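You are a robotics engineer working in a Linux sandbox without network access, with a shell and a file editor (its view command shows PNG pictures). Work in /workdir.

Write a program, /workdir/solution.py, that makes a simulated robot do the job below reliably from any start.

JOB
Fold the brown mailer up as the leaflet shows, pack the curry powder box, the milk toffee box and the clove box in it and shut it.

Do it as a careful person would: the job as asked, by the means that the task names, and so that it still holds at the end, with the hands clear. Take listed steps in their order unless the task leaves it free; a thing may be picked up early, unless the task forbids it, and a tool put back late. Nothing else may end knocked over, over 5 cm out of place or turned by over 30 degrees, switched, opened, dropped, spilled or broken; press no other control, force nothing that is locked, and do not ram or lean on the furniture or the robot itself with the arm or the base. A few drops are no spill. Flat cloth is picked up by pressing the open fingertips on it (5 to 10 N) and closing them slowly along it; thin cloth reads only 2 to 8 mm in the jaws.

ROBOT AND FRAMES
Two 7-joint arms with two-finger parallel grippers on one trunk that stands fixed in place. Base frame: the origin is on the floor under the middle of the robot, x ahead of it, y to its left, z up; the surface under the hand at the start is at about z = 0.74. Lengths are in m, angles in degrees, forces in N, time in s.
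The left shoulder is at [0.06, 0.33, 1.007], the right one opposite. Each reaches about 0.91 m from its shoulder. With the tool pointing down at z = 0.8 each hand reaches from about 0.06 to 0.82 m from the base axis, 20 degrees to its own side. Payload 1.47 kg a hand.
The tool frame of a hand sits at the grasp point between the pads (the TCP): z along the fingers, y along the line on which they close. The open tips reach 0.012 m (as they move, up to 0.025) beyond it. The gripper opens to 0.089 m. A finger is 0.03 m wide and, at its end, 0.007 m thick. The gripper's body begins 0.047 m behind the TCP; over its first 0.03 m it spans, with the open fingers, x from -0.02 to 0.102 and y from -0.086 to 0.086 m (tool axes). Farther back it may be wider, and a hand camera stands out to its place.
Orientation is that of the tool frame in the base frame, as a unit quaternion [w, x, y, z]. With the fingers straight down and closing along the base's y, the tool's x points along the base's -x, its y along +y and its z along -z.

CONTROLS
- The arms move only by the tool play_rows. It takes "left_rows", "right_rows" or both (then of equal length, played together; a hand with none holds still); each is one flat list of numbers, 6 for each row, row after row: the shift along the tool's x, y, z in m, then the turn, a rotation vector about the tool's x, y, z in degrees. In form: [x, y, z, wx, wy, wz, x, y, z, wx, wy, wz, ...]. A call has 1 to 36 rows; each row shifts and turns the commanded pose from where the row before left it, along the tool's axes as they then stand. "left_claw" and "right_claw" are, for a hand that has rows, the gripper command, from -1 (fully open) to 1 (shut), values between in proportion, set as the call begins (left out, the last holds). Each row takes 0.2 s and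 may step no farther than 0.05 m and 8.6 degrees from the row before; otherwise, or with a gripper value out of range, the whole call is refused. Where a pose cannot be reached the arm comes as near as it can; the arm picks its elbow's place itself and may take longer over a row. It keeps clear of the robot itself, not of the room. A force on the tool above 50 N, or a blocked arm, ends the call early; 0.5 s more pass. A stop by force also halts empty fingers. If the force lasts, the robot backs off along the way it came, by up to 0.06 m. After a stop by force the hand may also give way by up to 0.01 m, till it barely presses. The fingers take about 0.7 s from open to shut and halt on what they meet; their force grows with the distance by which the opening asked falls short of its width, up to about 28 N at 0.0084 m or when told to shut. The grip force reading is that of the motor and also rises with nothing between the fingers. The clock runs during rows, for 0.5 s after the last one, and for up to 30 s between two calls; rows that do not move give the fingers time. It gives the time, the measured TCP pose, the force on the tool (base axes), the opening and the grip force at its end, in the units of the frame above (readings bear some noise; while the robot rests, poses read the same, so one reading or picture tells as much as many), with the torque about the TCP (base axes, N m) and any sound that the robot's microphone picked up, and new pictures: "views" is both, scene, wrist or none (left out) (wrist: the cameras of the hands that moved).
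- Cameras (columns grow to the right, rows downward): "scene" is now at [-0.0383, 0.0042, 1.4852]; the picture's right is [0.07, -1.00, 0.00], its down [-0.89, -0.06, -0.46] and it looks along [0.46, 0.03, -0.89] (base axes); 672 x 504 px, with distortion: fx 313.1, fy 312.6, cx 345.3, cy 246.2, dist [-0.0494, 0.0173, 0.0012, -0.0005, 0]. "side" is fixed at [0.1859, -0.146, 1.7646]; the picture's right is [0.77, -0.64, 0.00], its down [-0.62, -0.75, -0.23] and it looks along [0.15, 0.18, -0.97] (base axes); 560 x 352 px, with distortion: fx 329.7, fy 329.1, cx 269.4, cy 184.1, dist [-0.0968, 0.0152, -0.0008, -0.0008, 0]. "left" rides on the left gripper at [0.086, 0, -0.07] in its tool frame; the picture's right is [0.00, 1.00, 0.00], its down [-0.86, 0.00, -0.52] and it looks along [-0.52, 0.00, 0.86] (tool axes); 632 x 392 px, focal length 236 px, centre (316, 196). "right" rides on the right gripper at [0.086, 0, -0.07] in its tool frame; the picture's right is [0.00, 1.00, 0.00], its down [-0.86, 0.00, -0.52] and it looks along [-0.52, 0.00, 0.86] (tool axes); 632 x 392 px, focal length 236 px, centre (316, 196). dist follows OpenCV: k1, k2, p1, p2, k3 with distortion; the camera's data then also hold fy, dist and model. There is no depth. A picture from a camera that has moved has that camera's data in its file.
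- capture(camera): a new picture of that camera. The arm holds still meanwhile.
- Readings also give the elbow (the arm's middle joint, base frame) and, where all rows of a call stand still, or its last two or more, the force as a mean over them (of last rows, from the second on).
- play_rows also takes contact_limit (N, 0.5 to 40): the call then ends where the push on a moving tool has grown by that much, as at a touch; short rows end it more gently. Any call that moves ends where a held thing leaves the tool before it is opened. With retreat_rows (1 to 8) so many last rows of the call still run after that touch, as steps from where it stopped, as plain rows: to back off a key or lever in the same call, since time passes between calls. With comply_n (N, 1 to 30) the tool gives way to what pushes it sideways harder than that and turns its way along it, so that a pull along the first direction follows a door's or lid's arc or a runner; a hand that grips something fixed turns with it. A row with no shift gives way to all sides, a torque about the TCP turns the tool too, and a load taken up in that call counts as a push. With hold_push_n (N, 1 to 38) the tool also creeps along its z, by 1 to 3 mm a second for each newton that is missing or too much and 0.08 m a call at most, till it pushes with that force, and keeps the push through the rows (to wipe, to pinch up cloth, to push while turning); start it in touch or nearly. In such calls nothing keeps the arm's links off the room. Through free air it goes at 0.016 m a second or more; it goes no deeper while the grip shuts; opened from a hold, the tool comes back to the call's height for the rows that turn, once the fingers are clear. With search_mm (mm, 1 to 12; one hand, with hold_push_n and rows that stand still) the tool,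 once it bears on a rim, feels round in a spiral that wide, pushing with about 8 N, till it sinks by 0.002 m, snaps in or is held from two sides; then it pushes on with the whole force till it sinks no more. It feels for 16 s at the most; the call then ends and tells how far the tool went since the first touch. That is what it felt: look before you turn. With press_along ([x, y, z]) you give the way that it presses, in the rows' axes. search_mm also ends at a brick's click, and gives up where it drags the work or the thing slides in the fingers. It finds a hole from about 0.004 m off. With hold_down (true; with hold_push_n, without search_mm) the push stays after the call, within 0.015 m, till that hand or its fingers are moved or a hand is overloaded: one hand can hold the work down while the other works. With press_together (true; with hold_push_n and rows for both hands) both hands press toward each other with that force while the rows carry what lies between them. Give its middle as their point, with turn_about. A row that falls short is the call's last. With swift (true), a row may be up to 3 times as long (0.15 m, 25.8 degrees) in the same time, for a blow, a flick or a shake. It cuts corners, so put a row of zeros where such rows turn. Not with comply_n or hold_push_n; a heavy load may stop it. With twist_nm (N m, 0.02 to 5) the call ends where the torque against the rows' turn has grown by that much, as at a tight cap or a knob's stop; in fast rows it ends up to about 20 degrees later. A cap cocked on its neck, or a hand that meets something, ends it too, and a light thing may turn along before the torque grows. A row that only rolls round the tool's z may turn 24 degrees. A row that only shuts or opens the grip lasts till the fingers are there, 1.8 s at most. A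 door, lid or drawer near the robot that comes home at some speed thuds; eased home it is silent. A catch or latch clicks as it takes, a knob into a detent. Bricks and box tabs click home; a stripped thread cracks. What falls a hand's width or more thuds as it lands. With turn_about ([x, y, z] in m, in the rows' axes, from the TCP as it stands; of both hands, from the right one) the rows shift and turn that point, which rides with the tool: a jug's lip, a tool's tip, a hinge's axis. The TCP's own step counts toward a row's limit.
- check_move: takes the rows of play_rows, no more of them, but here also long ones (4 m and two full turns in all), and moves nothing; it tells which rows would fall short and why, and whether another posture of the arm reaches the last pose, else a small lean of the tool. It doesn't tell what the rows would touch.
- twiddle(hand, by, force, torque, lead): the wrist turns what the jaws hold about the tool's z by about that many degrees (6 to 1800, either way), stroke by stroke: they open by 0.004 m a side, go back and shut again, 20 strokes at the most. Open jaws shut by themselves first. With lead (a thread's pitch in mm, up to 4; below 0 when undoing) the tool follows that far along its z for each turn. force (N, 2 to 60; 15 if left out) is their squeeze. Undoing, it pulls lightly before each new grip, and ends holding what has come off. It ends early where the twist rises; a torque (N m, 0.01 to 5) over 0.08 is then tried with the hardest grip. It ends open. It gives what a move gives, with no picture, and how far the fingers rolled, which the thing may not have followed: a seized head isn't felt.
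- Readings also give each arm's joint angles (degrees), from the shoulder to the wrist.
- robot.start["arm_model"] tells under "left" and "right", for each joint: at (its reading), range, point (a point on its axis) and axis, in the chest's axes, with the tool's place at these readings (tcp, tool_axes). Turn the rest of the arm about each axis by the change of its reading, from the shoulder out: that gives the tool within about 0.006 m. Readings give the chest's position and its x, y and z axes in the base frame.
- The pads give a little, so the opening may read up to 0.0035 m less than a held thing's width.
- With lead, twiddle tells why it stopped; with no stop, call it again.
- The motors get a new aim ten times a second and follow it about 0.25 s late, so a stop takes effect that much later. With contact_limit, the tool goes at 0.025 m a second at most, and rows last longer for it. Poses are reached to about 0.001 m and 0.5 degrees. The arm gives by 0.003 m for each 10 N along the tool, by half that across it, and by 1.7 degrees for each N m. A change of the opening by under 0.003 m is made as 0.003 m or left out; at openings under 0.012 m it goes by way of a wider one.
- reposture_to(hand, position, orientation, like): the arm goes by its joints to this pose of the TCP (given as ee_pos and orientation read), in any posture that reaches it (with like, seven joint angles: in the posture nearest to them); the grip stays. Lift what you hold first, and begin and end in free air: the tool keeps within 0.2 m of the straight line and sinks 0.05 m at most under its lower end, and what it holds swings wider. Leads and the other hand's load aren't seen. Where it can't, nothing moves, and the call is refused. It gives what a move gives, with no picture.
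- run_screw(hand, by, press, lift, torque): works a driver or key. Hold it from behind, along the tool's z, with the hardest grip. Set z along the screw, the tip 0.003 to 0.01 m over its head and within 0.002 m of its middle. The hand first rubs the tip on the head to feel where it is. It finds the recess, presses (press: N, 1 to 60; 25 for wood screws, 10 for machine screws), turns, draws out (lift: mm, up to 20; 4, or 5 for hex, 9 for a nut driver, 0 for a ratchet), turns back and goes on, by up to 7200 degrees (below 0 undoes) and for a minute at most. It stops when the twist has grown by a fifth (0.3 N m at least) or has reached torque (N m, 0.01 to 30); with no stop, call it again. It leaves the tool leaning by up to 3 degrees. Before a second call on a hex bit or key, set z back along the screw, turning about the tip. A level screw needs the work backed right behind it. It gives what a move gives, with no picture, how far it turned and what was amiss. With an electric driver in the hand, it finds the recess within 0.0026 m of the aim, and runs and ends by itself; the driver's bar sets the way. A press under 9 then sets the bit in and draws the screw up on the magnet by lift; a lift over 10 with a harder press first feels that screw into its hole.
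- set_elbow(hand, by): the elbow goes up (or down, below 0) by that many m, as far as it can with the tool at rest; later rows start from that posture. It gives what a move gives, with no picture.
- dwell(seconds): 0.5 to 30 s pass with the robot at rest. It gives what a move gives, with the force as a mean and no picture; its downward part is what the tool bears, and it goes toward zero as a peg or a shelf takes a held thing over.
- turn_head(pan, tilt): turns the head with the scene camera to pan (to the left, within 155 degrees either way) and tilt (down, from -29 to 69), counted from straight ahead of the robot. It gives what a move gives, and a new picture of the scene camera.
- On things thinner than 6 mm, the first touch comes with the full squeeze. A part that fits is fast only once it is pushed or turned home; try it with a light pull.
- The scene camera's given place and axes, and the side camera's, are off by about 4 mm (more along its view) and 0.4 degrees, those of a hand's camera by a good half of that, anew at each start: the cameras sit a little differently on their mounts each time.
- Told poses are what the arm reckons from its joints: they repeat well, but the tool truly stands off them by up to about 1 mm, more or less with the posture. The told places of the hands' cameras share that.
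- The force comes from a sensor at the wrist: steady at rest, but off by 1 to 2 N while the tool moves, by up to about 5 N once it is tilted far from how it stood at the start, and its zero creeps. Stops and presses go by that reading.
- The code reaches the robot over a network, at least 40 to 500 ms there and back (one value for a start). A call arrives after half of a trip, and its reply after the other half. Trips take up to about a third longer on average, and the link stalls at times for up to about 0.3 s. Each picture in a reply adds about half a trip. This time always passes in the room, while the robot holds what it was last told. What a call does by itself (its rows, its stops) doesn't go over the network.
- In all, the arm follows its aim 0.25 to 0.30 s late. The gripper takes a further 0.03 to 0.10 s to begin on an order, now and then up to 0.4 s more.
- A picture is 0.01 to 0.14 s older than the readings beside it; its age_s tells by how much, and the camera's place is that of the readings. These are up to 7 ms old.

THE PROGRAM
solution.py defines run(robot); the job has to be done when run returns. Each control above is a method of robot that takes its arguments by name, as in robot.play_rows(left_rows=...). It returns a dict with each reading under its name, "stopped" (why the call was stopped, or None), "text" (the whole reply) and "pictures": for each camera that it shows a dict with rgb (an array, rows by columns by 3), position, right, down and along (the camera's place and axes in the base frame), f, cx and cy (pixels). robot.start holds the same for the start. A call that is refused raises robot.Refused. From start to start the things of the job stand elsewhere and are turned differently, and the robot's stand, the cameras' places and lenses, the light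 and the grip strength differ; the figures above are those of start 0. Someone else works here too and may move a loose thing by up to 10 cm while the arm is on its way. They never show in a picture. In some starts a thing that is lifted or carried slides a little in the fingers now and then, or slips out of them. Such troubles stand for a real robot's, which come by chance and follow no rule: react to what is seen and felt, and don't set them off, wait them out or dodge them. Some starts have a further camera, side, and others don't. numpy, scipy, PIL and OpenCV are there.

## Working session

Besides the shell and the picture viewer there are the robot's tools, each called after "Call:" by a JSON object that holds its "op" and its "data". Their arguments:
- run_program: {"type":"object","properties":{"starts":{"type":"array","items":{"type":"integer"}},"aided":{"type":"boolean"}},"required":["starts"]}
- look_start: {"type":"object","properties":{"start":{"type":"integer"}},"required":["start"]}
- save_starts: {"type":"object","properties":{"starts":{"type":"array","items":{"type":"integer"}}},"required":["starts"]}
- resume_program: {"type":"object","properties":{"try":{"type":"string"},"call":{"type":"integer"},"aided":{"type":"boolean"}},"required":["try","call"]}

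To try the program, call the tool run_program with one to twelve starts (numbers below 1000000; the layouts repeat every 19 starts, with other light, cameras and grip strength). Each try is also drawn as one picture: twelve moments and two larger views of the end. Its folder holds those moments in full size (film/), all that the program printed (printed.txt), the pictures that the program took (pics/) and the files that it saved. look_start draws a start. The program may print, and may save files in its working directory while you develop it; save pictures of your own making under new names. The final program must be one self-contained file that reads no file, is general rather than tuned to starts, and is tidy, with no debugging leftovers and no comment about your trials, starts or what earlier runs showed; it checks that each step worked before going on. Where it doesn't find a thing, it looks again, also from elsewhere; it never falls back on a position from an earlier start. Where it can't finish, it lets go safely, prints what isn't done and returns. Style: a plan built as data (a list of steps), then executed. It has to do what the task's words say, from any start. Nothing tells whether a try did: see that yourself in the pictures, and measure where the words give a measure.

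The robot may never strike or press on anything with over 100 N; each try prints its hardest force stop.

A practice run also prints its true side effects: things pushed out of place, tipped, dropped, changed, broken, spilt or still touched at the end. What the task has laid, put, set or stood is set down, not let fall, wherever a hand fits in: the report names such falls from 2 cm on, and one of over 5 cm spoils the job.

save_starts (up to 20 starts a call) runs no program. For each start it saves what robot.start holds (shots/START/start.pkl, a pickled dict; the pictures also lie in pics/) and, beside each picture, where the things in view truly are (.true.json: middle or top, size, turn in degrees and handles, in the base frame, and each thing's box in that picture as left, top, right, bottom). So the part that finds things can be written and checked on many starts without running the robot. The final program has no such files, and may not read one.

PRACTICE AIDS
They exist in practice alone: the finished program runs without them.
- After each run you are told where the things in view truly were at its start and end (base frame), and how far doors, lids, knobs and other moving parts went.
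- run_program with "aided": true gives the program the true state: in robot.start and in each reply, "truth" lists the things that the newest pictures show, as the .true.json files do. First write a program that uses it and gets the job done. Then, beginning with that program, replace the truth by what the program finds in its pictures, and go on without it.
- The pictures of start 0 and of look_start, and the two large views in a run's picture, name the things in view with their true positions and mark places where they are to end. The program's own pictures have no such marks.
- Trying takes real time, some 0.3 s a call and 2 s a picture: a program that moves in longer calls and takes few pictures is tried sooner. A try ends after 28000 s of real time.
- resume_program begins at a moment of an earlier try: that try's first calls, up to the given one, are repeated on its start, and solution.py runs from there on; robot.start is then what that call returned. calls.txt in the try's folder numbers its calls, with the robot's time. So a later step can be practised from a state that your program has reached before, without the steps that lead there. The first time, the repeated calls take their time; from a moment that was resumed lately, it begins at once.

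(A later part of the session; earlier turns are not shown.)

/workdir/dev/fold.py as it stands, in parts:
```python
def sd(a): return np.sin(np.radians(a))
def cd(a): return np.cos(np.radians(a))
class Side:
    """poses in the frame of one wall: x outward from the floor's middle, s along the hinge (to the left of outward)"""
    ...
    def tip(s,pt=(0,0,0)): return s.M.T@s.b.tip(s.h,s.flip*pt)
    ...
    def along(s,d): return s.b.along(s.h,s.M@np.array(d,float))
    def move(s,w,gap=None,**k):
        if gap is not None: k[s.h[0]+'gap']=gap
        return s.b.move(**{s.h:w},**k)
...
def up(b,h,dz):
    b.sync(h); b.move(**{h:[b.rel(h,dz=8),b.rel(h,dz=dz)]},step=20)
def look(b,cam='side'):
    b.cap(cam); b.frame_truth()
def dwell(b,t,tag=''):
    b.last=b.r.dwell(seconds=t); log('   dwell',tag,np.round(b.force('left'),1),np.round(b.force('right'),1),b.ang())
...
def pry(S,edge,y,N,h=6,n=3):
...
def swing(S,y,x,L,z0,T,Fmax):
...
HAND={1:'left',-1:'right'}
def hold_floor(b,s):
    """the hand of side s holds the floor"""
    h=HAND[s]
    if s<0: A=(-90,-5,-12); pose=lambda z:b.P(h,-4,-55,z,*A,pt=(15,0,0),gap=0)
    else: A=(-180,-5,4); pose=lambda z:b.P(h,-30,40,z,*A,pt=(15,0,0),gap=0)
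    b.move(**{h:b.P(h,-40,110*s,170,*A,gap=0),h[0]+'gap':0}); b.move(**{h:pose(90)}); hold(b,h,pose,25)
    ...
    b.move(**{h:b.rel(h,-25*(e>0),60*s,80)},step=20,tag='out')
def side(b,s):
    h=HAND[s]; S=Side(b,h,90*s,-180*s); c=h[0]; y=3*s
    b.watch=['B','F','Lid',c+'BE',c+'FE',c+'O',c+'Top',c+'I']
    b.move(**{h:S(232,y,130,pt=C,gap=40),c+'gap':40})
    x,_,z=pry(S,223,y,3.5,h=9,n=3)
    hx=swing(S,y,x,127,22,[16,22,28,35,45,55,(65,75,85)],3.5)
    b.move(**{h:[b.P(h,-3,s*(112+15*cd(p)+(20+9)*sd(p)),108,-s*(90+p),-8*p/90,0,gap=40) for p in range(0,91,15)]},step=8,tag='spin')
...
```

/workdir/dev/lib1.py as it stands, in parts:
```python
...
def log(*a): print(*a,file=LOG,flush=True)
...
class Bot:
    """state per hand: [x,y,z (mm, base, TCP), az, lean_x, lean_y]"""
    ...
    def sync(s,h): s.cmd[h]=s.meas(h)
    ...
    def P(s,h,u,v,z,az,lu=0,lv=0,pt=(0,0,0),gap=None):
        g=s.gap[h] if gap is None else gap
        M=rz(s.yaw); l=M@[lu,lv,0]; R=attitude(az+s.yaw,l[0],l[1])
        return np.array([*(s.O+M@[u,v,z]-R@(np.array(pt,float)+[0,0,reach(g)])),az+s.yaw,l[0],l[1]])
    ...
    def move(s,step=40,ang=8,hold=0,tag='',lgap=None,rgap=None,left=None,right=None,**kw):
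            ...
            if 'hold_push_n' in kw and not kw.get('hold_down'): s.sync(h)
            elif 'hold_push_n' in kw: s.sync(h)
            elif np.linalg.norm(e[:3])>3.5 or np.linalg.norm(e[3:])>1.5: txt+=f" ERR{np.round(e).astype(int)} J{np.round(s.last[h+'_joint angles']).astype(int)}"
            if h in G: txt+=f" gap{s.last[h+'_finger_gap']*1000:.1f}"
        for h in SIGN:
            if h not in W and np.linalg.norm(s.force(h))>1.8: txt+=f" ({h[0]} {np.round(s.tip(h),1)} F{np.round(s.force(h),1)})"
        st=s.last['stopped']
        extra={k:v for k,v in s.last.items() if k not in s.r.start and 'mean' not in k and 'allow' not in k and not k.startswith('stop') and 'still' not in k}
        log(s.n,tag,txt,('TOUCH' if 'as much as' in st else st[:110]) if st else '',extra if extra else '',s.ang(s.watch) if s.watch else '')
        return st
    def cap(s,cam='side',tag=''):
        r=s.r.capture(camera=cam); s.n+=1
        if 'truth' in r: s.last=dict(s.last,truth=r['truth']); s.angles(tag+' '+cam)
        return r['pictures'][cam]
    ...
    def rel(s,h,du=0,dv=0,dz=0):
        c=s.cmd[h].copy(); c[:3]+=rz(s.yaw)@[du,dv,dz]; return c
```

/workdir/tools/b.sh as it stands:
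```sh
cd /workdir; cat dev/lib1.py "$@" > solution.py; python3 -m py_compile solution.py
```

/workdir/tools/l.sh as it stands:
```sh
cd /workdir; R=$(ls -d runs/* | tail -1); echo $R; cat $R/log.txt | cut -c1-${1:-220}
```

View /workdir/pics/a.png

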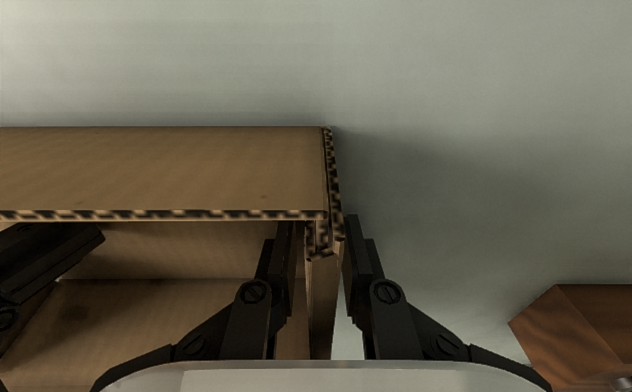

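```bash
cd /workdir; tail -3 runs/030_start9/calls.txt; python3 - <<'E'
s=open('dev/lib1.py').read()
s=s.replace("        log(s.n,tag,txt,('TOUCH' if 'as much as' in st else st[:110]) if st else '',","        snd=[l for l in s.last['text'].splitlines() if 'sound' in l or 'click' in l or 'heard' in l]\n        if snd: extra['SND']=snd\n        log(s.n,tag,txt,('TOUCH' if 'as much as' in st else 'HELD' if 'held thing' in st else st[:110]) if st else '',")
open('dev/lib1.py','w').write(s)
E
cat > dev/e15.py <<'E'
def resume(robot,l,r):
    b=Bot(robot); b.cmd['left'][3]=l; b.cmd['right'][3]=r; b.sync('left'); b.sync('right'); look(b); return b
def run(robot):
    b=resume(robot,-180,-90); s=1
    h=HAND[s]; c=h[0]; b.watch=['B','F',c+'BE',c+'FE',c+'O',c+'Top',c+'I']
    b.move(**{h:b.P(h,-2,92.3,85,-180,-8,0)},step=10)
    b.move(**{h:b.P(h,-2,90,80,-180,-8,0,gap=0),c+'gap':0},hold=3)
    b.move(**{h:b.P(h,-2,90,60,-180,-8,0,gap=0)},step=3,contact_limit=3,tag='touch')
    for N in(8,16,24,32):
        b.move(**{h:b.cmd[h]},hold=10,hold_push_n=N,press_along=b.along(h,[0,0,-1]),tag=f'press{N}')
    log(b.last['text'])
    up(b,h,60); b.cap('left')
E
sh tools/b.sh dev/fold.py dev/e15.py
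```

```text
188 477.0 s play_rows
189 480.3 s play_rows
190 480.6 s capture
```

Call:
{"op": "resume_program", "data": {"try": "030_start9", "call": 189, "aided": true}}

```text
start 9: the program ran to its end; ended at 501 s after 10 calls; force stops 0; side effects: mailer is still touched; picture: runs/031_start9/film.png
truly, at the start (base frame, m): brown mailer middle [0.337, 0.163, 0.741], turned -98.0 degrees; curry powder box middle [0.524, -0.062, 0.75], turned 18.0 degrees; brown mailer inside top [0.341, 0.162, 0.743], turned -98.0 degrees; milk toffee box middle [0.406, -0.136, 0.749], turned 9.0 degrees; clove box middle [0.547, -0.166, 0.749], turned -154.0 degrees; brown mailer back wall middle [0.423, 0.151, 0.741], turned to -0.0 degrees (shut 90.0, open 0.0); brown mailer left back ear middle [0.438, 0.267, 0.741], turned to 0.0 degrees (shut 90.0, open 0.0); brown mailer lid middle [0.508, 0.139, 0.741], turned to -0.0 degrees (shut 90.0, open 0.0); brown mailer left lid wing middle [0.523, 0.245, 0.741], turned to 0.0 degrees (shut 90.0, open 0.0); brown mailer left outer wall middle [0.354, 0.288, 0.741], turned to -0.0 degrees (shut 90.0, open 0.0); brown mailer right inner wall middle [0.311, -0.029, 0.741], turned to 0.0 degrees (shut 90.0, open 0.0); brown mailer right back ear middle [0.406, 0.035, 0.741], turned to 0.0 degrees (shut 90.0, open 0.0); brown mailer right lid wing middle [0.494, 0.033, 0.741], turned to 0.0 degrees (shut 90.0, open 0.0); cup lid middle [0.485, -0.322, 0.746], turned 90.0 degrees; brown mailer right wall top middle [0.315, 0.004, 0.741], turned to 0.0 degrees (shut 90.0, open 0.0); brown mailer left wall top middle [0.358, 0.321, 0.741], turned to 0.0 degrees (shut 90.0, open 0.0)
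truly, at the end (base frame, m): brown mailer middle [0.396, 0.195, 0.741], turned -89.0 degrees; curry powder box middle [0.524, -0.062, 0.75], turned 18.0 degrees; brown mailer inside top [0.4, 0.195, 0.743], turned -89.0 degrees; milk toffee box middle [0.406, -0.136, 0.749], turned 9.0 degrees; clove box middle [0.547, -0.166, 0.749], turned -154.0 degrees; brown mailer right front ear middle [0.362, 0.099, 0.774], turned to 81.5 degrees (shut 90.0, open 0.0); brown mailer right back ear middle [0.434, 0.097, 0.774], turned to 75.7 degrees (shut 90.0, open 0.0); brown mailer front wall middle [0.336, 0.195, 0.771], turned to 82.6 degrees (shut 90.0, open 0.0); brown mailer left inner wall middle [0.395, 0.299, 0.806], turned to 65.8 degrees (shut 90.0, open 0.0); brown mailer left lid wing middle [0.462, 0.303, 0.857], turned to -0.6 degrees (shut 90.0, open 0.0); brown mailer back wall middle [0.457, 0.196, 0.772], turned to 82.6 degrees (shut 90.0, open 0.0); brown mailer right outer wall middle [0.398, 0.069, 0.742], turned to 0.1 degrees (shut 90.0, open 0.0); brown mailer left wall top middle [0.395, 0.328, 0.793], turned to 43.2 degrees (shut 90.0, open 0.0); brown mailer left front ear middle [0.359, 0.29, 0.774], turned to 82.8 degrees (shut 90.0, open 0.0); brown mailer left back ear middle [0.431, 0.292, 0.774], turned to 81.1 degrees (shut 90.0, open 0.0); brown mailer left outer wall middle [0.395, 0.31, 0.766], turned to 52.3 degrees (shut 90.0, open 0.0)
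truly, parts that move: brown mailer back wall turns from 90 (shut) to 0 (open) degrees: -0 at the start, -0 to 82.6 on the way, 82.6 at the end; brown mailer left back ear turns from 90 (shut) to 0 (open) degrees: 0 at the start, 0 to 100.1 on the way, 81.1 at the end; brown mailer lid turns from 90 (shut) to 0 (open) degrees: -0 at the start, -0 to -0 on the way, -0 at the end; brown mailer left lid wing turns from 90 (shut) to 0 (open) degrees: 0 at the start, -0.7 to 0 on the way, -0.6 at the end; brown mailer left outer wall turns from 90 (shut) to 0 (open) degrees: -0 at the start, -0 to 91.8 on the way, 52.3 at the end; brown mailer right inner wall turns from 90 (shut) to 0 (open) degrees: 0 at the start, 0 to 0 on the way, 0 at the end; brown mailer right back ear turns from 90 (shut) to 0 (open) degrees: 0 at the start, 0 to 75.8 on the way, 75.7 at the end; brown mailer right lid wing turns from 90 (shut) to 0 (open) degrees: 0 at the start, 0 to 0 on the way, 0 at the end
```

```bash
cd /workdir; sh tools/l.sh 260 | sed 's/([lr] [^)]*)//'
```

```text
runs/031_start9
   >> 1  side B=83 F=83 lBE=90 lFE=90 lI=109 lO=90 lTop=70 rBE=76 rFE=82 | [396 195   1] 1 0
   frame [395.6 195.4 740. ] 0.9
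2   l tip[-4.3 89.2 78.1] F[-0.2  0.5  0. ] ERR[-2 -3 -7  0  0  1] J[  66  -38  -63  158  -51   45 -134]    B=83 F=83 lBE=90 lFE=90 lI=109 lO=90 lTop=70 | [0 0 1] 0 0
3   l tip[-1.8 90.6 80.3] F[0.  0.5 0.3] gap0.0    B=83 F=83 lBE=90 lFE=90 lI=109 lO=90 lTop=70 | [0 0 1] 0 0
4 touch  l tip[-2.2 90.1 67.2] F[-0.  -0.1  1.2]  TOUCH  B=83 F=83 lBE=90 lFE=90 lI=109 lO=90 lTop=69 | [0 0 1] 0 0
5 press8  l tip[-2.  89.9 66.8] F[-2.1 -0.6  7.5]    B=83 F=83 lBE=90 lFE=90 lI=109 lO=90 lTop=69 | [0 0 1] 0 0
6 press16  l tip[-1.7 89.8 66.6] F[-5.2  0.4 15.7]    B=83 F=83 lBE=90 lFE=90 lI=109 lO=90 lTop=70 | [0 0 1] 0 0
7 press24  l tip[-1.5 89.7 66.3] F[-8.4  2.  23.8]    B=83 F=83 lBE=90 lFE=90 lI=109 lO=90 lTop=70 | [0 0 1] 0 0
8 press32  l tip[-1.2 89.2 66.5] F[-11.    2.7  31.4]    B=83 F=83 lBE=90 lFE=90 lI=110 lO=90 lTop=69 | [0 0 1] 0 0
t: 498.8
left_ee_pos: [0.3899, 0.2846, 0.8312]
left_orientation: [0.062, -0.009, 0.998, -0.001]
left_contact_force: [-10.9, 2.5, 31.7]
left_mean force: [-11.02, 2.53, 31.42]
left_moment: [0.04, 0.66, -0.02]
left_finger_gap: 0.0
left_finger_force: 22.0
left_joint angles: [68.8, -34.1, -66.5, 157.6, -51.3, 41.9, -133.8]
left_elbow: [0.052, 0.485, 1.2609]
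right_ee_pos: [0.3902, 0.1513, 0.769]
right_orientation: [-0.118, 0.704, -0.699, -0.044]
right_contact_force: [-0.6, -0.7, 24.8]
right_mean force: [-0.71, -0.69, 24.86]
right_still pressing with: 25
right_moment: [-0.07, -0.08, -0.03]
right_finger_gap: 0.0
right_finger_force: 21.8
right_joint angles: [42.9, 31.6, 12.0, 115.3, -8.8, 19.8, 149.9]
right_elbow: [0.197, -0.188, 1.23]
left joints allow a turn about the tool's z of: [50.0, -360.0]
chest position: [-0.0009, -0.0003, 1.007]
chest axes: [[1.0, 0.0, 0.001], [0.0, 1.0, 0.0003], [-0.001, -0.0003, 1.0]]
head pan, tilt: [-1.7, 59.8]
9   l tip[ -3.4  90.4 114.1] F[-0.4  0.3 -0.2] ERR[ -3   1 -12   0  -1   0] J[  63  -43  -56  156  -47   53 -135]    B=83 F=83 lBE=90 lFE=90 lI=109 lO=90 lTop=69 | [0 0 1] 0 0
   >> 10  left B=83 F=83 lBE=82 lFE=84 lI=67 lO=57 lTop=43 rBE=76 rFE=82 | [0 0 1] 0 0
```

```bash
cd /workdir; cat > dev/e15.py <<'E'
def resume(robot,l,r):
    b=Bot(robot); b.cmd['left'][3]=l; b.cmd['right'][3]=r; b.sync('left'); b.sync('right'); look(b); return b
def run(robot):
    b=resume(robot,-180,-90); s=1
    h=HAND[s]; c=h[0]; b.watch=['B','F','Lid',c+'BE',c+'FE',c+'O',c+'Top',c+'I']
    def at(x,z,g=0): return b.P(h,-2,s*(x+g/2),z,-180*s,-8,0,gap=g)
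    R=lambda *a,**k:b.P('right',*a,**k)
    up(b,'right',100)
    b.move(right=[R(-90,-70,110,-90,0,-15),R(-90,-60,45,-90,0,-15)])
    b.move(right=R(-65,-60,45,-90,0,-15),step=4,hold=2,tag='F')
    b.move(right=[R(-85,-60,45,-90,0,-15),R(-85,-80,120,-90,0,-15)],step=8,tag='F free')
    b.move(right=[R(-40,-130,260,-90,0,-15),R(130,-100,260,-90,0,-15),R(130,-55,260,-90,0,-15),R(130,-55,200,-90,0,-15)])
    b.move(right=R(48,-55,200,-90,0,-15),step=8,hold=2,tag='B')
    def go(w,**k):
        for i in range(3):
            st=b.move(**{h:w},**k)
            if not st or 'held' not in st: break
    go(at(88.3,23,8),step=2,hold=4,tag='squeeze',lgap=0); log(b.last[h+'_finger_force'])
    for i in range(5): b.move(**{h:b.rel(h,dz=-3)},step=1,hold=2,tag='drag')
    b.move(**{c+'gap':24},hold=4,tag='open'); b.cap('left')
    b.move(**{h:b.P(h,-2,92.3,85,-180,-8,0)},step=10)
    b.move(**{h:b.P(h,-2,90,80,-180,-8,0,gap=0),c+'gap':0},hold=3)
    b.move(**{h:b.P(h,-2,90,60,-180,-8,0,gap=0)},step=3,contact_limit=3,tag='touch')
    for N in(12,22,32):
        b.move(**{h:b.cmd[h]},hold=10,hold_push_n=N,press_along=b.along(h,[0,0,-1]),tag=f'press{N}')
    b.move(right=R(130,-55,200,-90,0,-15),step=8,hold=2,tag='B free')
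    up(b,h,60); dwell(b,3); b.cap('left')
E
sh tools/b.sh dev/fold.py dev/e15.py
```

```text
(no output)
```

Call:
{"op": "resume_program", "data": {"try": "030_start9", "call": 181, "aided": true}}

```text
start 9: the program ran to its end; ended at 521 s after 25 calls; force stops 0; side effects: none; picture: runs/032_start9/film.png
truly, at the start (base frame, m): brown mailer middle [0.337, 0.163, 0.741], turned -98.0 degrees; curry powder box middle [0.524, -0.062, 0.75], turned 18.0 degrees; brown mailer inside top [0.341, 0.162, 0.743], turned -98.0 degrees; milk toffee box middle [0.406, -0.136, 0.749], turned 9.0 degrees; clove box middle [0.547, -0.166, 0.749], turned -154.0 degrees; brown mailer back wall middle [0.423, 0.151, 0.741], turned to -0.0 degrees (shut 90.0, open 0.0); brown mailer left back ear middle [0.438, 0.267, 0.741], turned to 0.0 degrees (shut 90.0, open 0.0); brown mailer lid middle [0.508, 0.139, 0.741], turned to -0.0 degrees (shut 90.0, open 0.0); brown mailer left lid wing middle [0.523, 0.245, 0.741], turned to 0.0 degrees (shut 90.0, open 0.0); brown mailer left outer wall middle [0.354, 0.288, 0.741], turned to -0.0 degrees (shut 90.0, open 0.0); brown mailer right inner wall middle [0.311, -0.029, 0.741], turned to 0.0 degrees (shut 90.0, open 0.0); brown mailer right back ear middle [0.406, 0.035, 0.741], turned to 0.0 degrees (shut 90.0, open 0.0); brown mailer right lid wing middle [0.494, 0.033, 0.741], turned to 0.0 degrees (shut 90.0, open 0.0); cup lid middle [0.485, -0.322, 0.746], turned 90.0 degrees; brown mailer right wall top middle [0.315, 0.004, 0.741], turned to 0.0 degrees (shut 90.0, open 0.0); brown mailer left wall top middle [0.358, 0.321, 0.741], turned to 0.0 degrees (shut 90.0, open 0.0)
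truly, at the end (base frame, m): brown mailer middle [0.394, 0.194, 0.741], turned -91.0 degrees; curry powder box middle [0.524, -0.062, 0.75], turned 18.0 degrees; brown mailer inside top [0.398, 0.194, 0.743], turned -91.0 degrees; milk toffee box middle [0.406, -0.136, 0.749], turned 9.0 degrees; clove box middle [0.547, -0.166, 0.749], turned -154.0 degrees; brown mailer left lid wing middle [0.446, 0.3, 0.858], turned to -0.5 degrees (shut 90.0, open 0.0); brown mailer left wall top middle [0.396, 0.286, 0.802], turned to 93.0 degrees (shut 90.0, open 0.0); brown mailer left inner wall middle [0.396, 0.283, 0.772], turned to 86.3 degrees (shut 90.0, open 0.0); brown mailer left outer wall middle [0.396, 0.29, 0.772], turned to 89.6 degrees (shut 90.0, open 0.0); brown mailer lid middle [0.443, 0.193, 0.857], turned to 4.9 degrees (shut 90.0, open 0.0); brown mailer left front ear middle [0.364, 0.287, 0.772], turned to 89.5 degrees (shut 90.0, open 0.0); brown mailer tuck flap middle [0.434, 0.193, 0.938], turned to 1.0 degrees (shut 90.0, open 0.0); brown mailer right lid wing middle [0.441, 0.086, 0.858], turned to 0.0 degrees (shut 90.0, open 0.0); brown mailer front wall middle [0.336, 0.195, 0.772], turned to 88.0 degrees (shut 90.0, open 0.0); brown mailer back wall middle [0.45, 0.192, 0.772], turned to 91.2 degrees (shut 90.0, open 0.0); brown mailer right front ear middle [0.359, 0.098, 0.772], turned to 81.4 degrees (shut 90.0, open 0.0)
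truly, parts that move: brown mailer back wall turns from 90 (shut) to 0 (open) degrees: -0 at the start, -0 to 91.4 on the way, 91.2 at the end; brown mailer left back ear turns from 90 (shut) to 0 (open) degrees: 0 at the start, 0 to 100.1 on the way, 89.5 at the end; brown mailer lid turns from 90 (shut) to 0 (open) degrees: -0 at the start, -0 to 7.8 on the way, 4.9 at the end; brown mailer left lid wing turns from 90 (shut) to 0 (open) degrees: 0 at the start, -0.7 to 0 on the way, -0.5 at the end; brown mailer left outer wall turns from 90 (shut) to 0 (open) degrees: -0 at the start, -0 to 91.8 on the way, 89.6 at the end; brown mailer right inner wall turns from 90 (shut) to 0 (open) degrees: 0 at the start, 0 to 0 on the way, 0 at the end; brown mailer right back ear turns from 90 (shut) to 0 (open) degrees: 0 at the start, 0 to 75.8 on the way, 75.8 at the end; brown mailer right lid wing turns from 90 (shut) to 0 (open) degrees: 0 at the start, 0 to 0 on the way, 0 at the end
```

```bash
cd /workdir; sh tools/l.sh 300 | sed 's/([lr] [^)]*)//; s/J\[[^]]*\]//'
```

```text
runs/032_start9
   >> 1  side B=82 F=82 lBE=89 lFE=89 lI=99 lO=89 lTop=73 rBE=76 rFE=82 | [396 193   1] 1 0
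   frame [395.6 193.  740. ] 1.0
2   r tip[ -6.6 -42.9  86.6] F[-0.5 -1.1 -0.4] ERR[ -2  -5 -18   0   1   1]    F=82 lBE=89 lFE=89 lI=100 lO=89 lTop=73 Lid=5 | [-1  3  2] 0 0
3   r tip[-90.1 -59.7  45.9] F[-0.4 -0.4  0.5]   B=82 F=82 lBE=89 lFE=89 lI=100 lO=89 lTop=73 | [-1  3  2] 0 0
4 F  r tip[-64.8 -59.8  45.2] F[-1.2 -1.4  0.5]   B=82 F=89 lBE=90 lFE=90 lI=101 lO=89 lTop=72 | [5 3 2] 3 0
5 F free  r tip[-85.1 -80.  121.2] F[-0.2 -0.8  0.3]   B=82 F=89 lBE=90 lFE=90 lI=101 lO=89 lTop=72 Lid=4 | [1 3 2] 0 0
6   r tip[130.5 -55.2 199.2] F[-0.5 -0.6 -0.3]   B=82 F=89 lBE=90 lFE=90 lI=101 lO=89 lTop=72 Lid=4 | [0 3 2] 0 0
7 B  r tip[ 48.1 -54.1 200. ] F[-0.1 -1.1 -0. ]   B=91 F=87 lBE=90 lFE=90 lI=101 lO=89 lTop=72 Lid=6 | [-1  2  2] -1 0
8 squeeze  l tip[-2.2 92.4 22.8] F[-0.6  0.2  0.5] gap9.1   B=91 F=87 lBE=90 lFE=90 lI=111 lO=90 lTop=69 Lid=6 | [0 0 2] 0 0
28.0
9 drag  l tip[-1.  92.2 22.8] F[-2.7  1.3  9.2]   B=91 F=87 lBE=90 lFE=90 lI=111 lO=90 lTop=69 Lid=7 | [2 0 2] 0 0
10 drag  l tip[-0.4 91.9 22.7] F[-8.3  4.2 26.4] ERR[2 0 6 0 0 0]    B=91 F=87 lBE=90 lFE=90 lI=110 lO=90 lTop=70 Lid=8 | [2 0 1] 0 0
11 drag  l tip[ 1.8 91.8 15.8] F[-6.5  4.  33.1] ERR[ 3  0  2  0 -1  0]    B=91 F=87 lBE=90 lFE=90 lI=109 lO=90 lTop=71 Lid=8 | [2 0 1] 0 0
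12 drag  l tip[ 1.9 91.7 12.4] F[ 1.   1.7 33.8] ERR[4 0 1 0 0 0]    B=91 F=87 lBE=90 lFE=90 lI=104 lO=90 lTop=76 Lid=8 | [2 0 2] 0 0
13 drag  l tip[ 1.1 91.7  8.4] F[ 5.6  0.7 33.5]  {'heard': 'click, click', 'SND': ['heard: click, click']} B=91 F=87 lBE=90 lFE=90 lI=100 lO=90 lTop=80 Lid=8 | [2 0 2] 0 0
14 open  l tip[ 1.2 91.6  8.5] F[-0.2  0.1  0.4] gap24.3   B=91 F=88 lBE=90 lFE=90 lI=100 lO=90 lTop=79 Lid=6 | [0 0 1] -1 0
   >> 15  left B=91 F=88 lBE=90 lFE=90 lI=100 lO=90 lTop=79 Lid=6 | [0 0 1] -1 0
16   l tip[-13.3  94.1  73.1] F[-0.3  0.6  0.1] ERR[-11   2 -12   0   1   0]    B=91 F=88 lBE=90 lFE=90 lI=100 lO=90 lTop=79 Lid=5 | [-2 -1  1] -2 0
17   l tip[-1.6 90.1 79.8] F[-0.1  0.1  0.5] gap0.0   B=91 F=88 lBE=90 lFE=90 lI=100 lO=90 lTop=79 Lid=5 | [-2 -1  1] -2 0
18 touch  l tip[-1.3 89.7 66.7] F[-0.1 -0.2  1.2] TOUCH  B=91 F=88 lBE=90 lFE=90 lI=100 lO=90 lTop=79 Lid=5 | [-2 -1  1] -2 0
19 press12  l tip[-1.5 89.1 66. ] F[-2.1  0.2 11.5]   B=91 F=88 lBE=90 lFE=90 lI=100 lO=90 lTop=79 Lid=5 | [-2 -1  1] -2 0
20 press22  l tip[-1.  88.4 64.8] F[-5.5  0.3 21. ]   B=91 F=88 lBE=90 lFE=90 lI=89 lO=90 lTop=91 Lid=5 | [-2 -1  1] -2 0
21 press32  l tip[-0.8 88.1 64.3] F[-9.3  0.7 31.3]   B=91 F=88 lBE=90 lFE=90 lI=86 lO=90 lTop=94 Lid=5 | [-2 -1  1] -2 0
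22 B free  r tip[130.1 -54.6 199.8] F[-0.2 -1.1  0. ]    B=91 F=88 lBE=90 lFE=90 lI=86 lO=90 lTop=94 Lid=5 | [-1 -1  1] -2 0
23   l tip[ -2.   89.8 111.5] F[-0.3  0.1  0.2] ERR[ -2   2 -13   0  -1   0]    B=91 F=88 lBE=90 lFE=90 lI=86 lO=90 lTop=93 Lid=5 | [-2  1  1] -2 0
   dwell  [-0.5  0.5  0.1] [-0.4 -1.2  0.2] B=91 F=88 lBE=90 lFE=90 lI=86 lO=90 lTop=93 Lid=5 | [-2  1  1] -2 0
   >> 24  left B=91 F=88 lBE=90 lFE=90 lI=86 lO=90 lTop=93 Lid=5 | [-2  1  1] -2 0
```

```bash
cd /workdir; python3 - <<'E'
s=open('dev/fold.py').read()
a=s.index('def side(')
s=s[:a]+'''def go(b,**k):
    for i in range(4):
        st=b.move(**k)
        if not st or 'held' not in st: break
def right_walls(b):
    R=lambda u,v,z:b.P('right',u,v,z,-90,0,-15,gap=0)
    up(b,'right',100); b.sync('right')
    b.move(right=[R(-90,-50,110),R(-90,-35,48)])
    b.move(right=R(-65,-35,48),step=4,hold=2,tag='F')
    b.move(right=[R(-85,-35,48),R(-85,-50,120)],step=8,tag='F free')
    b.move(right=[R(-60,-80,265),R(130,-55,265),R(130,-55,200)])
    b.move(right=R(47,-55,200),step=10,hold=2,tag='B')
def free_lid(b):
    R=lambda u,v,z:b.P('right',u,v,z,-90,0,-15,gap=0)
    b.move(right=[R(110,-55,200),R(110,-55,265)],step=15,tag='B free'); b.move(right=R(-40,-90,265))
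def side(b,s):
    h=HAND[s]; S=Side(b,h,90*s,-180*s); c=h[0]; y=3*s; G=c+'gap'
    b.watch=['B','F','Lid',c+'BE',c+'FE',c+'O',c+'Top',c+'I']
    b.move(**{h:S(232,y,130,pt=C,gap=40),G:40})
    x,_,z=pry(S,224.5,y,3.5,h=9,n=3)
    hx=swing(S,y,x,127,22,[16,22,28,35,45,55],3.5)
    x,_,z=S.tip(C)
    b.move(**{h:[b.P(h,-3,s*(x-4*p/90+15*cd(p)+10*sd(p)),z-6,-s*(90+p),-8*p/90,0,gap=0) for p in range(0,91,15)],G:0},step=8,tag='spin')
    def at(x,z,g=0): return b.P(h,-2,s*(x+g/2),z,-180*s,-8,0,gap=g)
    def face(a,r,t): return np.array([95.8-7*sd(t)-r*sd(a)+1.5*cd(a),62.4+7*cd(t)+r*cd(a)+1.5*sd(a)])
    b.move(**{h:[at(150,95),at(116,92)]},step=6,tag='up')
    for A in([15,35],[55,75],[90]):
        b.move(**{h:[at(face(a,21,max(a-12,a/2))[0]+6.5,face(a,21,max(a-12,a/2))[1]+1) for a in A]},step=4,hold=2,tag=f'over{A}')
    if s>0: right_walls(b)
    for z in(62,59): b.move(**{h:at(74,z)},step=2,hold=2,tag='crease')
    if s>0: free_lid(b); hold_floor(b,-1)
    else: dwell(b,5)
    b.move(**{h:[at(70,70),at(62,82)]},step=4,hold=2,tag='out'); b.sync(h)
    b.move(**{h:at(86,86)},step=4,hold=2,tag='out')
    b.move(**{h:at(57,86,58),G:58},step=4,hold=4,tag='open')
    b.move(**{h:[at(53,72,58),at(50,57,58)]},step=4,hold=2,tag='100')
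    for a in(115,130,145,158,168):
        x,z=face(a,43,80); g=99.5-x
        go(b,**{h:at(x,z+1,g),G:g},step=4,hold=2,tag=f'down{a}')
    go(b,**{h:at(85,z+1,14),G:14},step=2,hold=3,tag='narrow')
    if s>0: right_walls(b)
    go(b,**{h:at(88.3,z+1,8),G:0},step=2,hold=4,tag='squeeze'); log(b.last[h+'_finger_force'])
    for i in range(5):
        if 'click' in b.last.get('heard',''): break
        b.move(**{h:b.rel(h,dz=-3)},step=1,hold=2,tag='drag')
    b.move(**{G:24},hold=4,tag='open'); b.sync(h)
    b.move(**{h:at(80.3,85,24)},step=10)
    b.move(**{h:at(91,80),G:0},hold=3)
    b.move(**{h:at(91,60)},step=3,contact_limit=3,tag='touch')
    b.move(**{h:b.cmd[h]},hold=12,hold_push_n=24,press_along=b.along(h,[0,0,-1]),tag='seat')
    if s>0: free_lid(b)
    up(b,h,70)
def hold_wall(b,s):
    h=HAND[s]; G=h[0]+'gap'
    def at(z,g): return b.P(h,-2,s*92.3,z,-180*s,-8,0,gap=g)
    b.move(**{h:at(90,30),G:30}); b.move(**{h:at(20,30)},step=10); b.move(**{h:at(20,9),G:0},hold=5,tag='grip wall')
    b.move(**{h:b.cmd[h]},hold=6,hold_push_n=12,hold_down=True,press_along=b.along(h,[0,0,-1]))
'''
open('dev/fold.py','w').write(s)
E
cat > dev/e13.py <<'E'
def resume(robot,l,r):
    b=Bot(robot); b.cmd['left'][3]=l; b.cmd['right'][3]=r; b.sync('left'); b.sync('right'); look(b); return b
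def run(robot):
    b=resume(robot,-135,-90)
    side(b,1); b.move(right=b.P('right',-40,-200,265,90)); look(b); hold_wall(b,1); look(b); side(b,-1); look(b)
E
sh tools/b.sh dev/fold.py dev/e13.py
```

```text
(no output)
```

Call:
{"op": "resume_program", "data": {"try": "023_start9", "call": 128, "aided": true}}

```text
start 9: the program ran to its end; ended at 636 s after 125 calls; force stops 2, the hardest at 53 N; side effects: mailer left front ear is still touched; mailer left back ear is still touched; mailer left inner is still touched; picture: runs/033_start9/film.png
truly, at the start (base frame, m): brown mailer middle [0.337, 0.163, 0.741], turned -98.0 degrees; curry powder box middle [0.524, -0.062, 0.75], turned 18.0 degrees; brown mailer inside top [0.341, 0.162, 0.743], turned -98.0 degrees; milk toffee box middle [0.406, -0.136, 0.749], turned 9.0 degrees; clove box middle [0.547, -0.166, 0.749], turned -154.0 degrees; brown mailer back wall middle [0.423, 0.151, 0.741], turned to -0.0 degrees (shut 90.0, open 0.0); brown mailer left back ear middle [0.438, 0.267, 0.741], turned to 0.0 degrees (shut 90.0, open 0.0); brown mailer lid middle [0.508, 0.139, 0.741], turned to -0.0 degrees (shut 90.0, open 0.0); brown mailer left lid wing middle [0.523, 0.245, 0.741], turned to 0.0 degrees (shut 90.0, open 0.0); brown mailer left outer wall middle [0.354, 0.288, 0.741], turned to -0.0 degrees (shut 90.0, open 0.0); brown mailer right inner wall middle [0.311, -0.029, 0.741], turned to 0.0 degrees (shut 90.0, open 0.0); brown mailer right back ear middle [0.406, 0.035, 0.741], turned to 0.0 degrees (shut 90.0, open 0.0); brown mailer right lid wing middle [0.494, 0.033, 0.741], turned to 0.0 degrees (shut 90.0, open 0.0); cup lid middle [0.485, -0.322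, 0.746], turned 90.0 degrees; brown mailer right wall top middle [0.315, 0.004, 0.741], turned to 0.0 degrees (shut 90.0, open 0.0); brown mailer left wall top middle [0.358, 0.321, 0.741], turned to 0.0 degrees (shut 90.0, open 0.0)
truly, at the end (base frame, m): brown mailer middle [0.406, 0.162, 0.742], turned -86.0 degrees; curry powder box middle [0.524, -0.062, 0.75], turned 18.0 degrees; brown mailer inside top [0.41, 0.162, 0.743], turned -86.0 degrees; milk toffee box middle [0.406, -0.136, 0.749], turned 9.0 degrees; clove box middle [0.547, -0.166, 0.749], turned -154.0 degrees; brown mailer left front ear middle [0.367, 0.251, 0.771], turned to 90.2 degrees (shut 90.0, open 0.0); brown mailer left outer wall middle [0.397, 0.282, 0.759], turned to 35.8 degrees (shut 90.0, open 0.0); brown mailer left back ear middle [0.432, 0.256, 0.772], turned to 90.2 degrees (shut 90.0, open 0.0); brown mailer left wall top middle [0.395, 0.307, 0.781], turned to 47.6 degrees (shut 90.0, open 0.0); brown mailer left inner wall middle [0.395, 0.309, 0.814], turned to 4.3 degrees (shut 90.0, open 0.0); brown mailer right lid wing middle [0.471, 0.059, 0.858], turned to 0.0 degrees (shut 90.0, open 0.0); brown mailer right wall top middle [0.412, 0.069, 0.803], turned to 92.9 degrees (shut 90.0, open 0.0); brown mailer left lid wing middle [0.456, 0.273, 0.858], turned to -1.0 degrees (shut 90.0, open 0.0); brown mailer front wall middle [0.349, 0.158, 0.772], turned to 89.4 degrees (shut 90.0, open 0.0); brown mailer back wall middle [0.464, 0.166, 0.772], turned to 87.4 degrees (shut 90.0, open 0.0); brown mailer right inner wall middle [0.412, 0.073, 0.772], turned to 86.4 degrees (shut 90.0, open 0.0)
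truly, parts that move: brown mailer back wall turns from 90 (shut) to 0 (open) degrees: -0 at the start, -0 to 92.4 on the way, 87.4 at the end; brown mailer left back ear turns from 90 (shut) to 0 (open) degrees: 0 at the start, 0 to 112.5 on the way, 90.2 at the end; brown mailer lid turns from 90 (shut) to 0 (open) degrees: -0 at the start, -0 to 13.4 on the way, 4.7 at the end; brown mailer left lid wing turns from 90 (shut) to 0 (open) degrees: 0 at the start, -1.2 to 0 on the way, -1 at the end; brown mailer left outer wall turns from 90 (shut) to 0 (open) degrees: -0 at the start, -0 to 92.6 on the way, 35.8 at the end; brown mailer right inner wall turns from 90 (shut) to 0 (open) degrees: 0 at the start, 0 to 109.2 on the way, 86.4 at the end; brown mailer right back ear turns from 90 (shut) to 0 (open) degrees: 0 at the start, 0 to 94.5 on the way, 90.1 at the end; brown mailer right lid wing turns from 90 (shut) to 0 (open) degrees: 0 at the start, 0 to 0 on the way, 0 at the end
```

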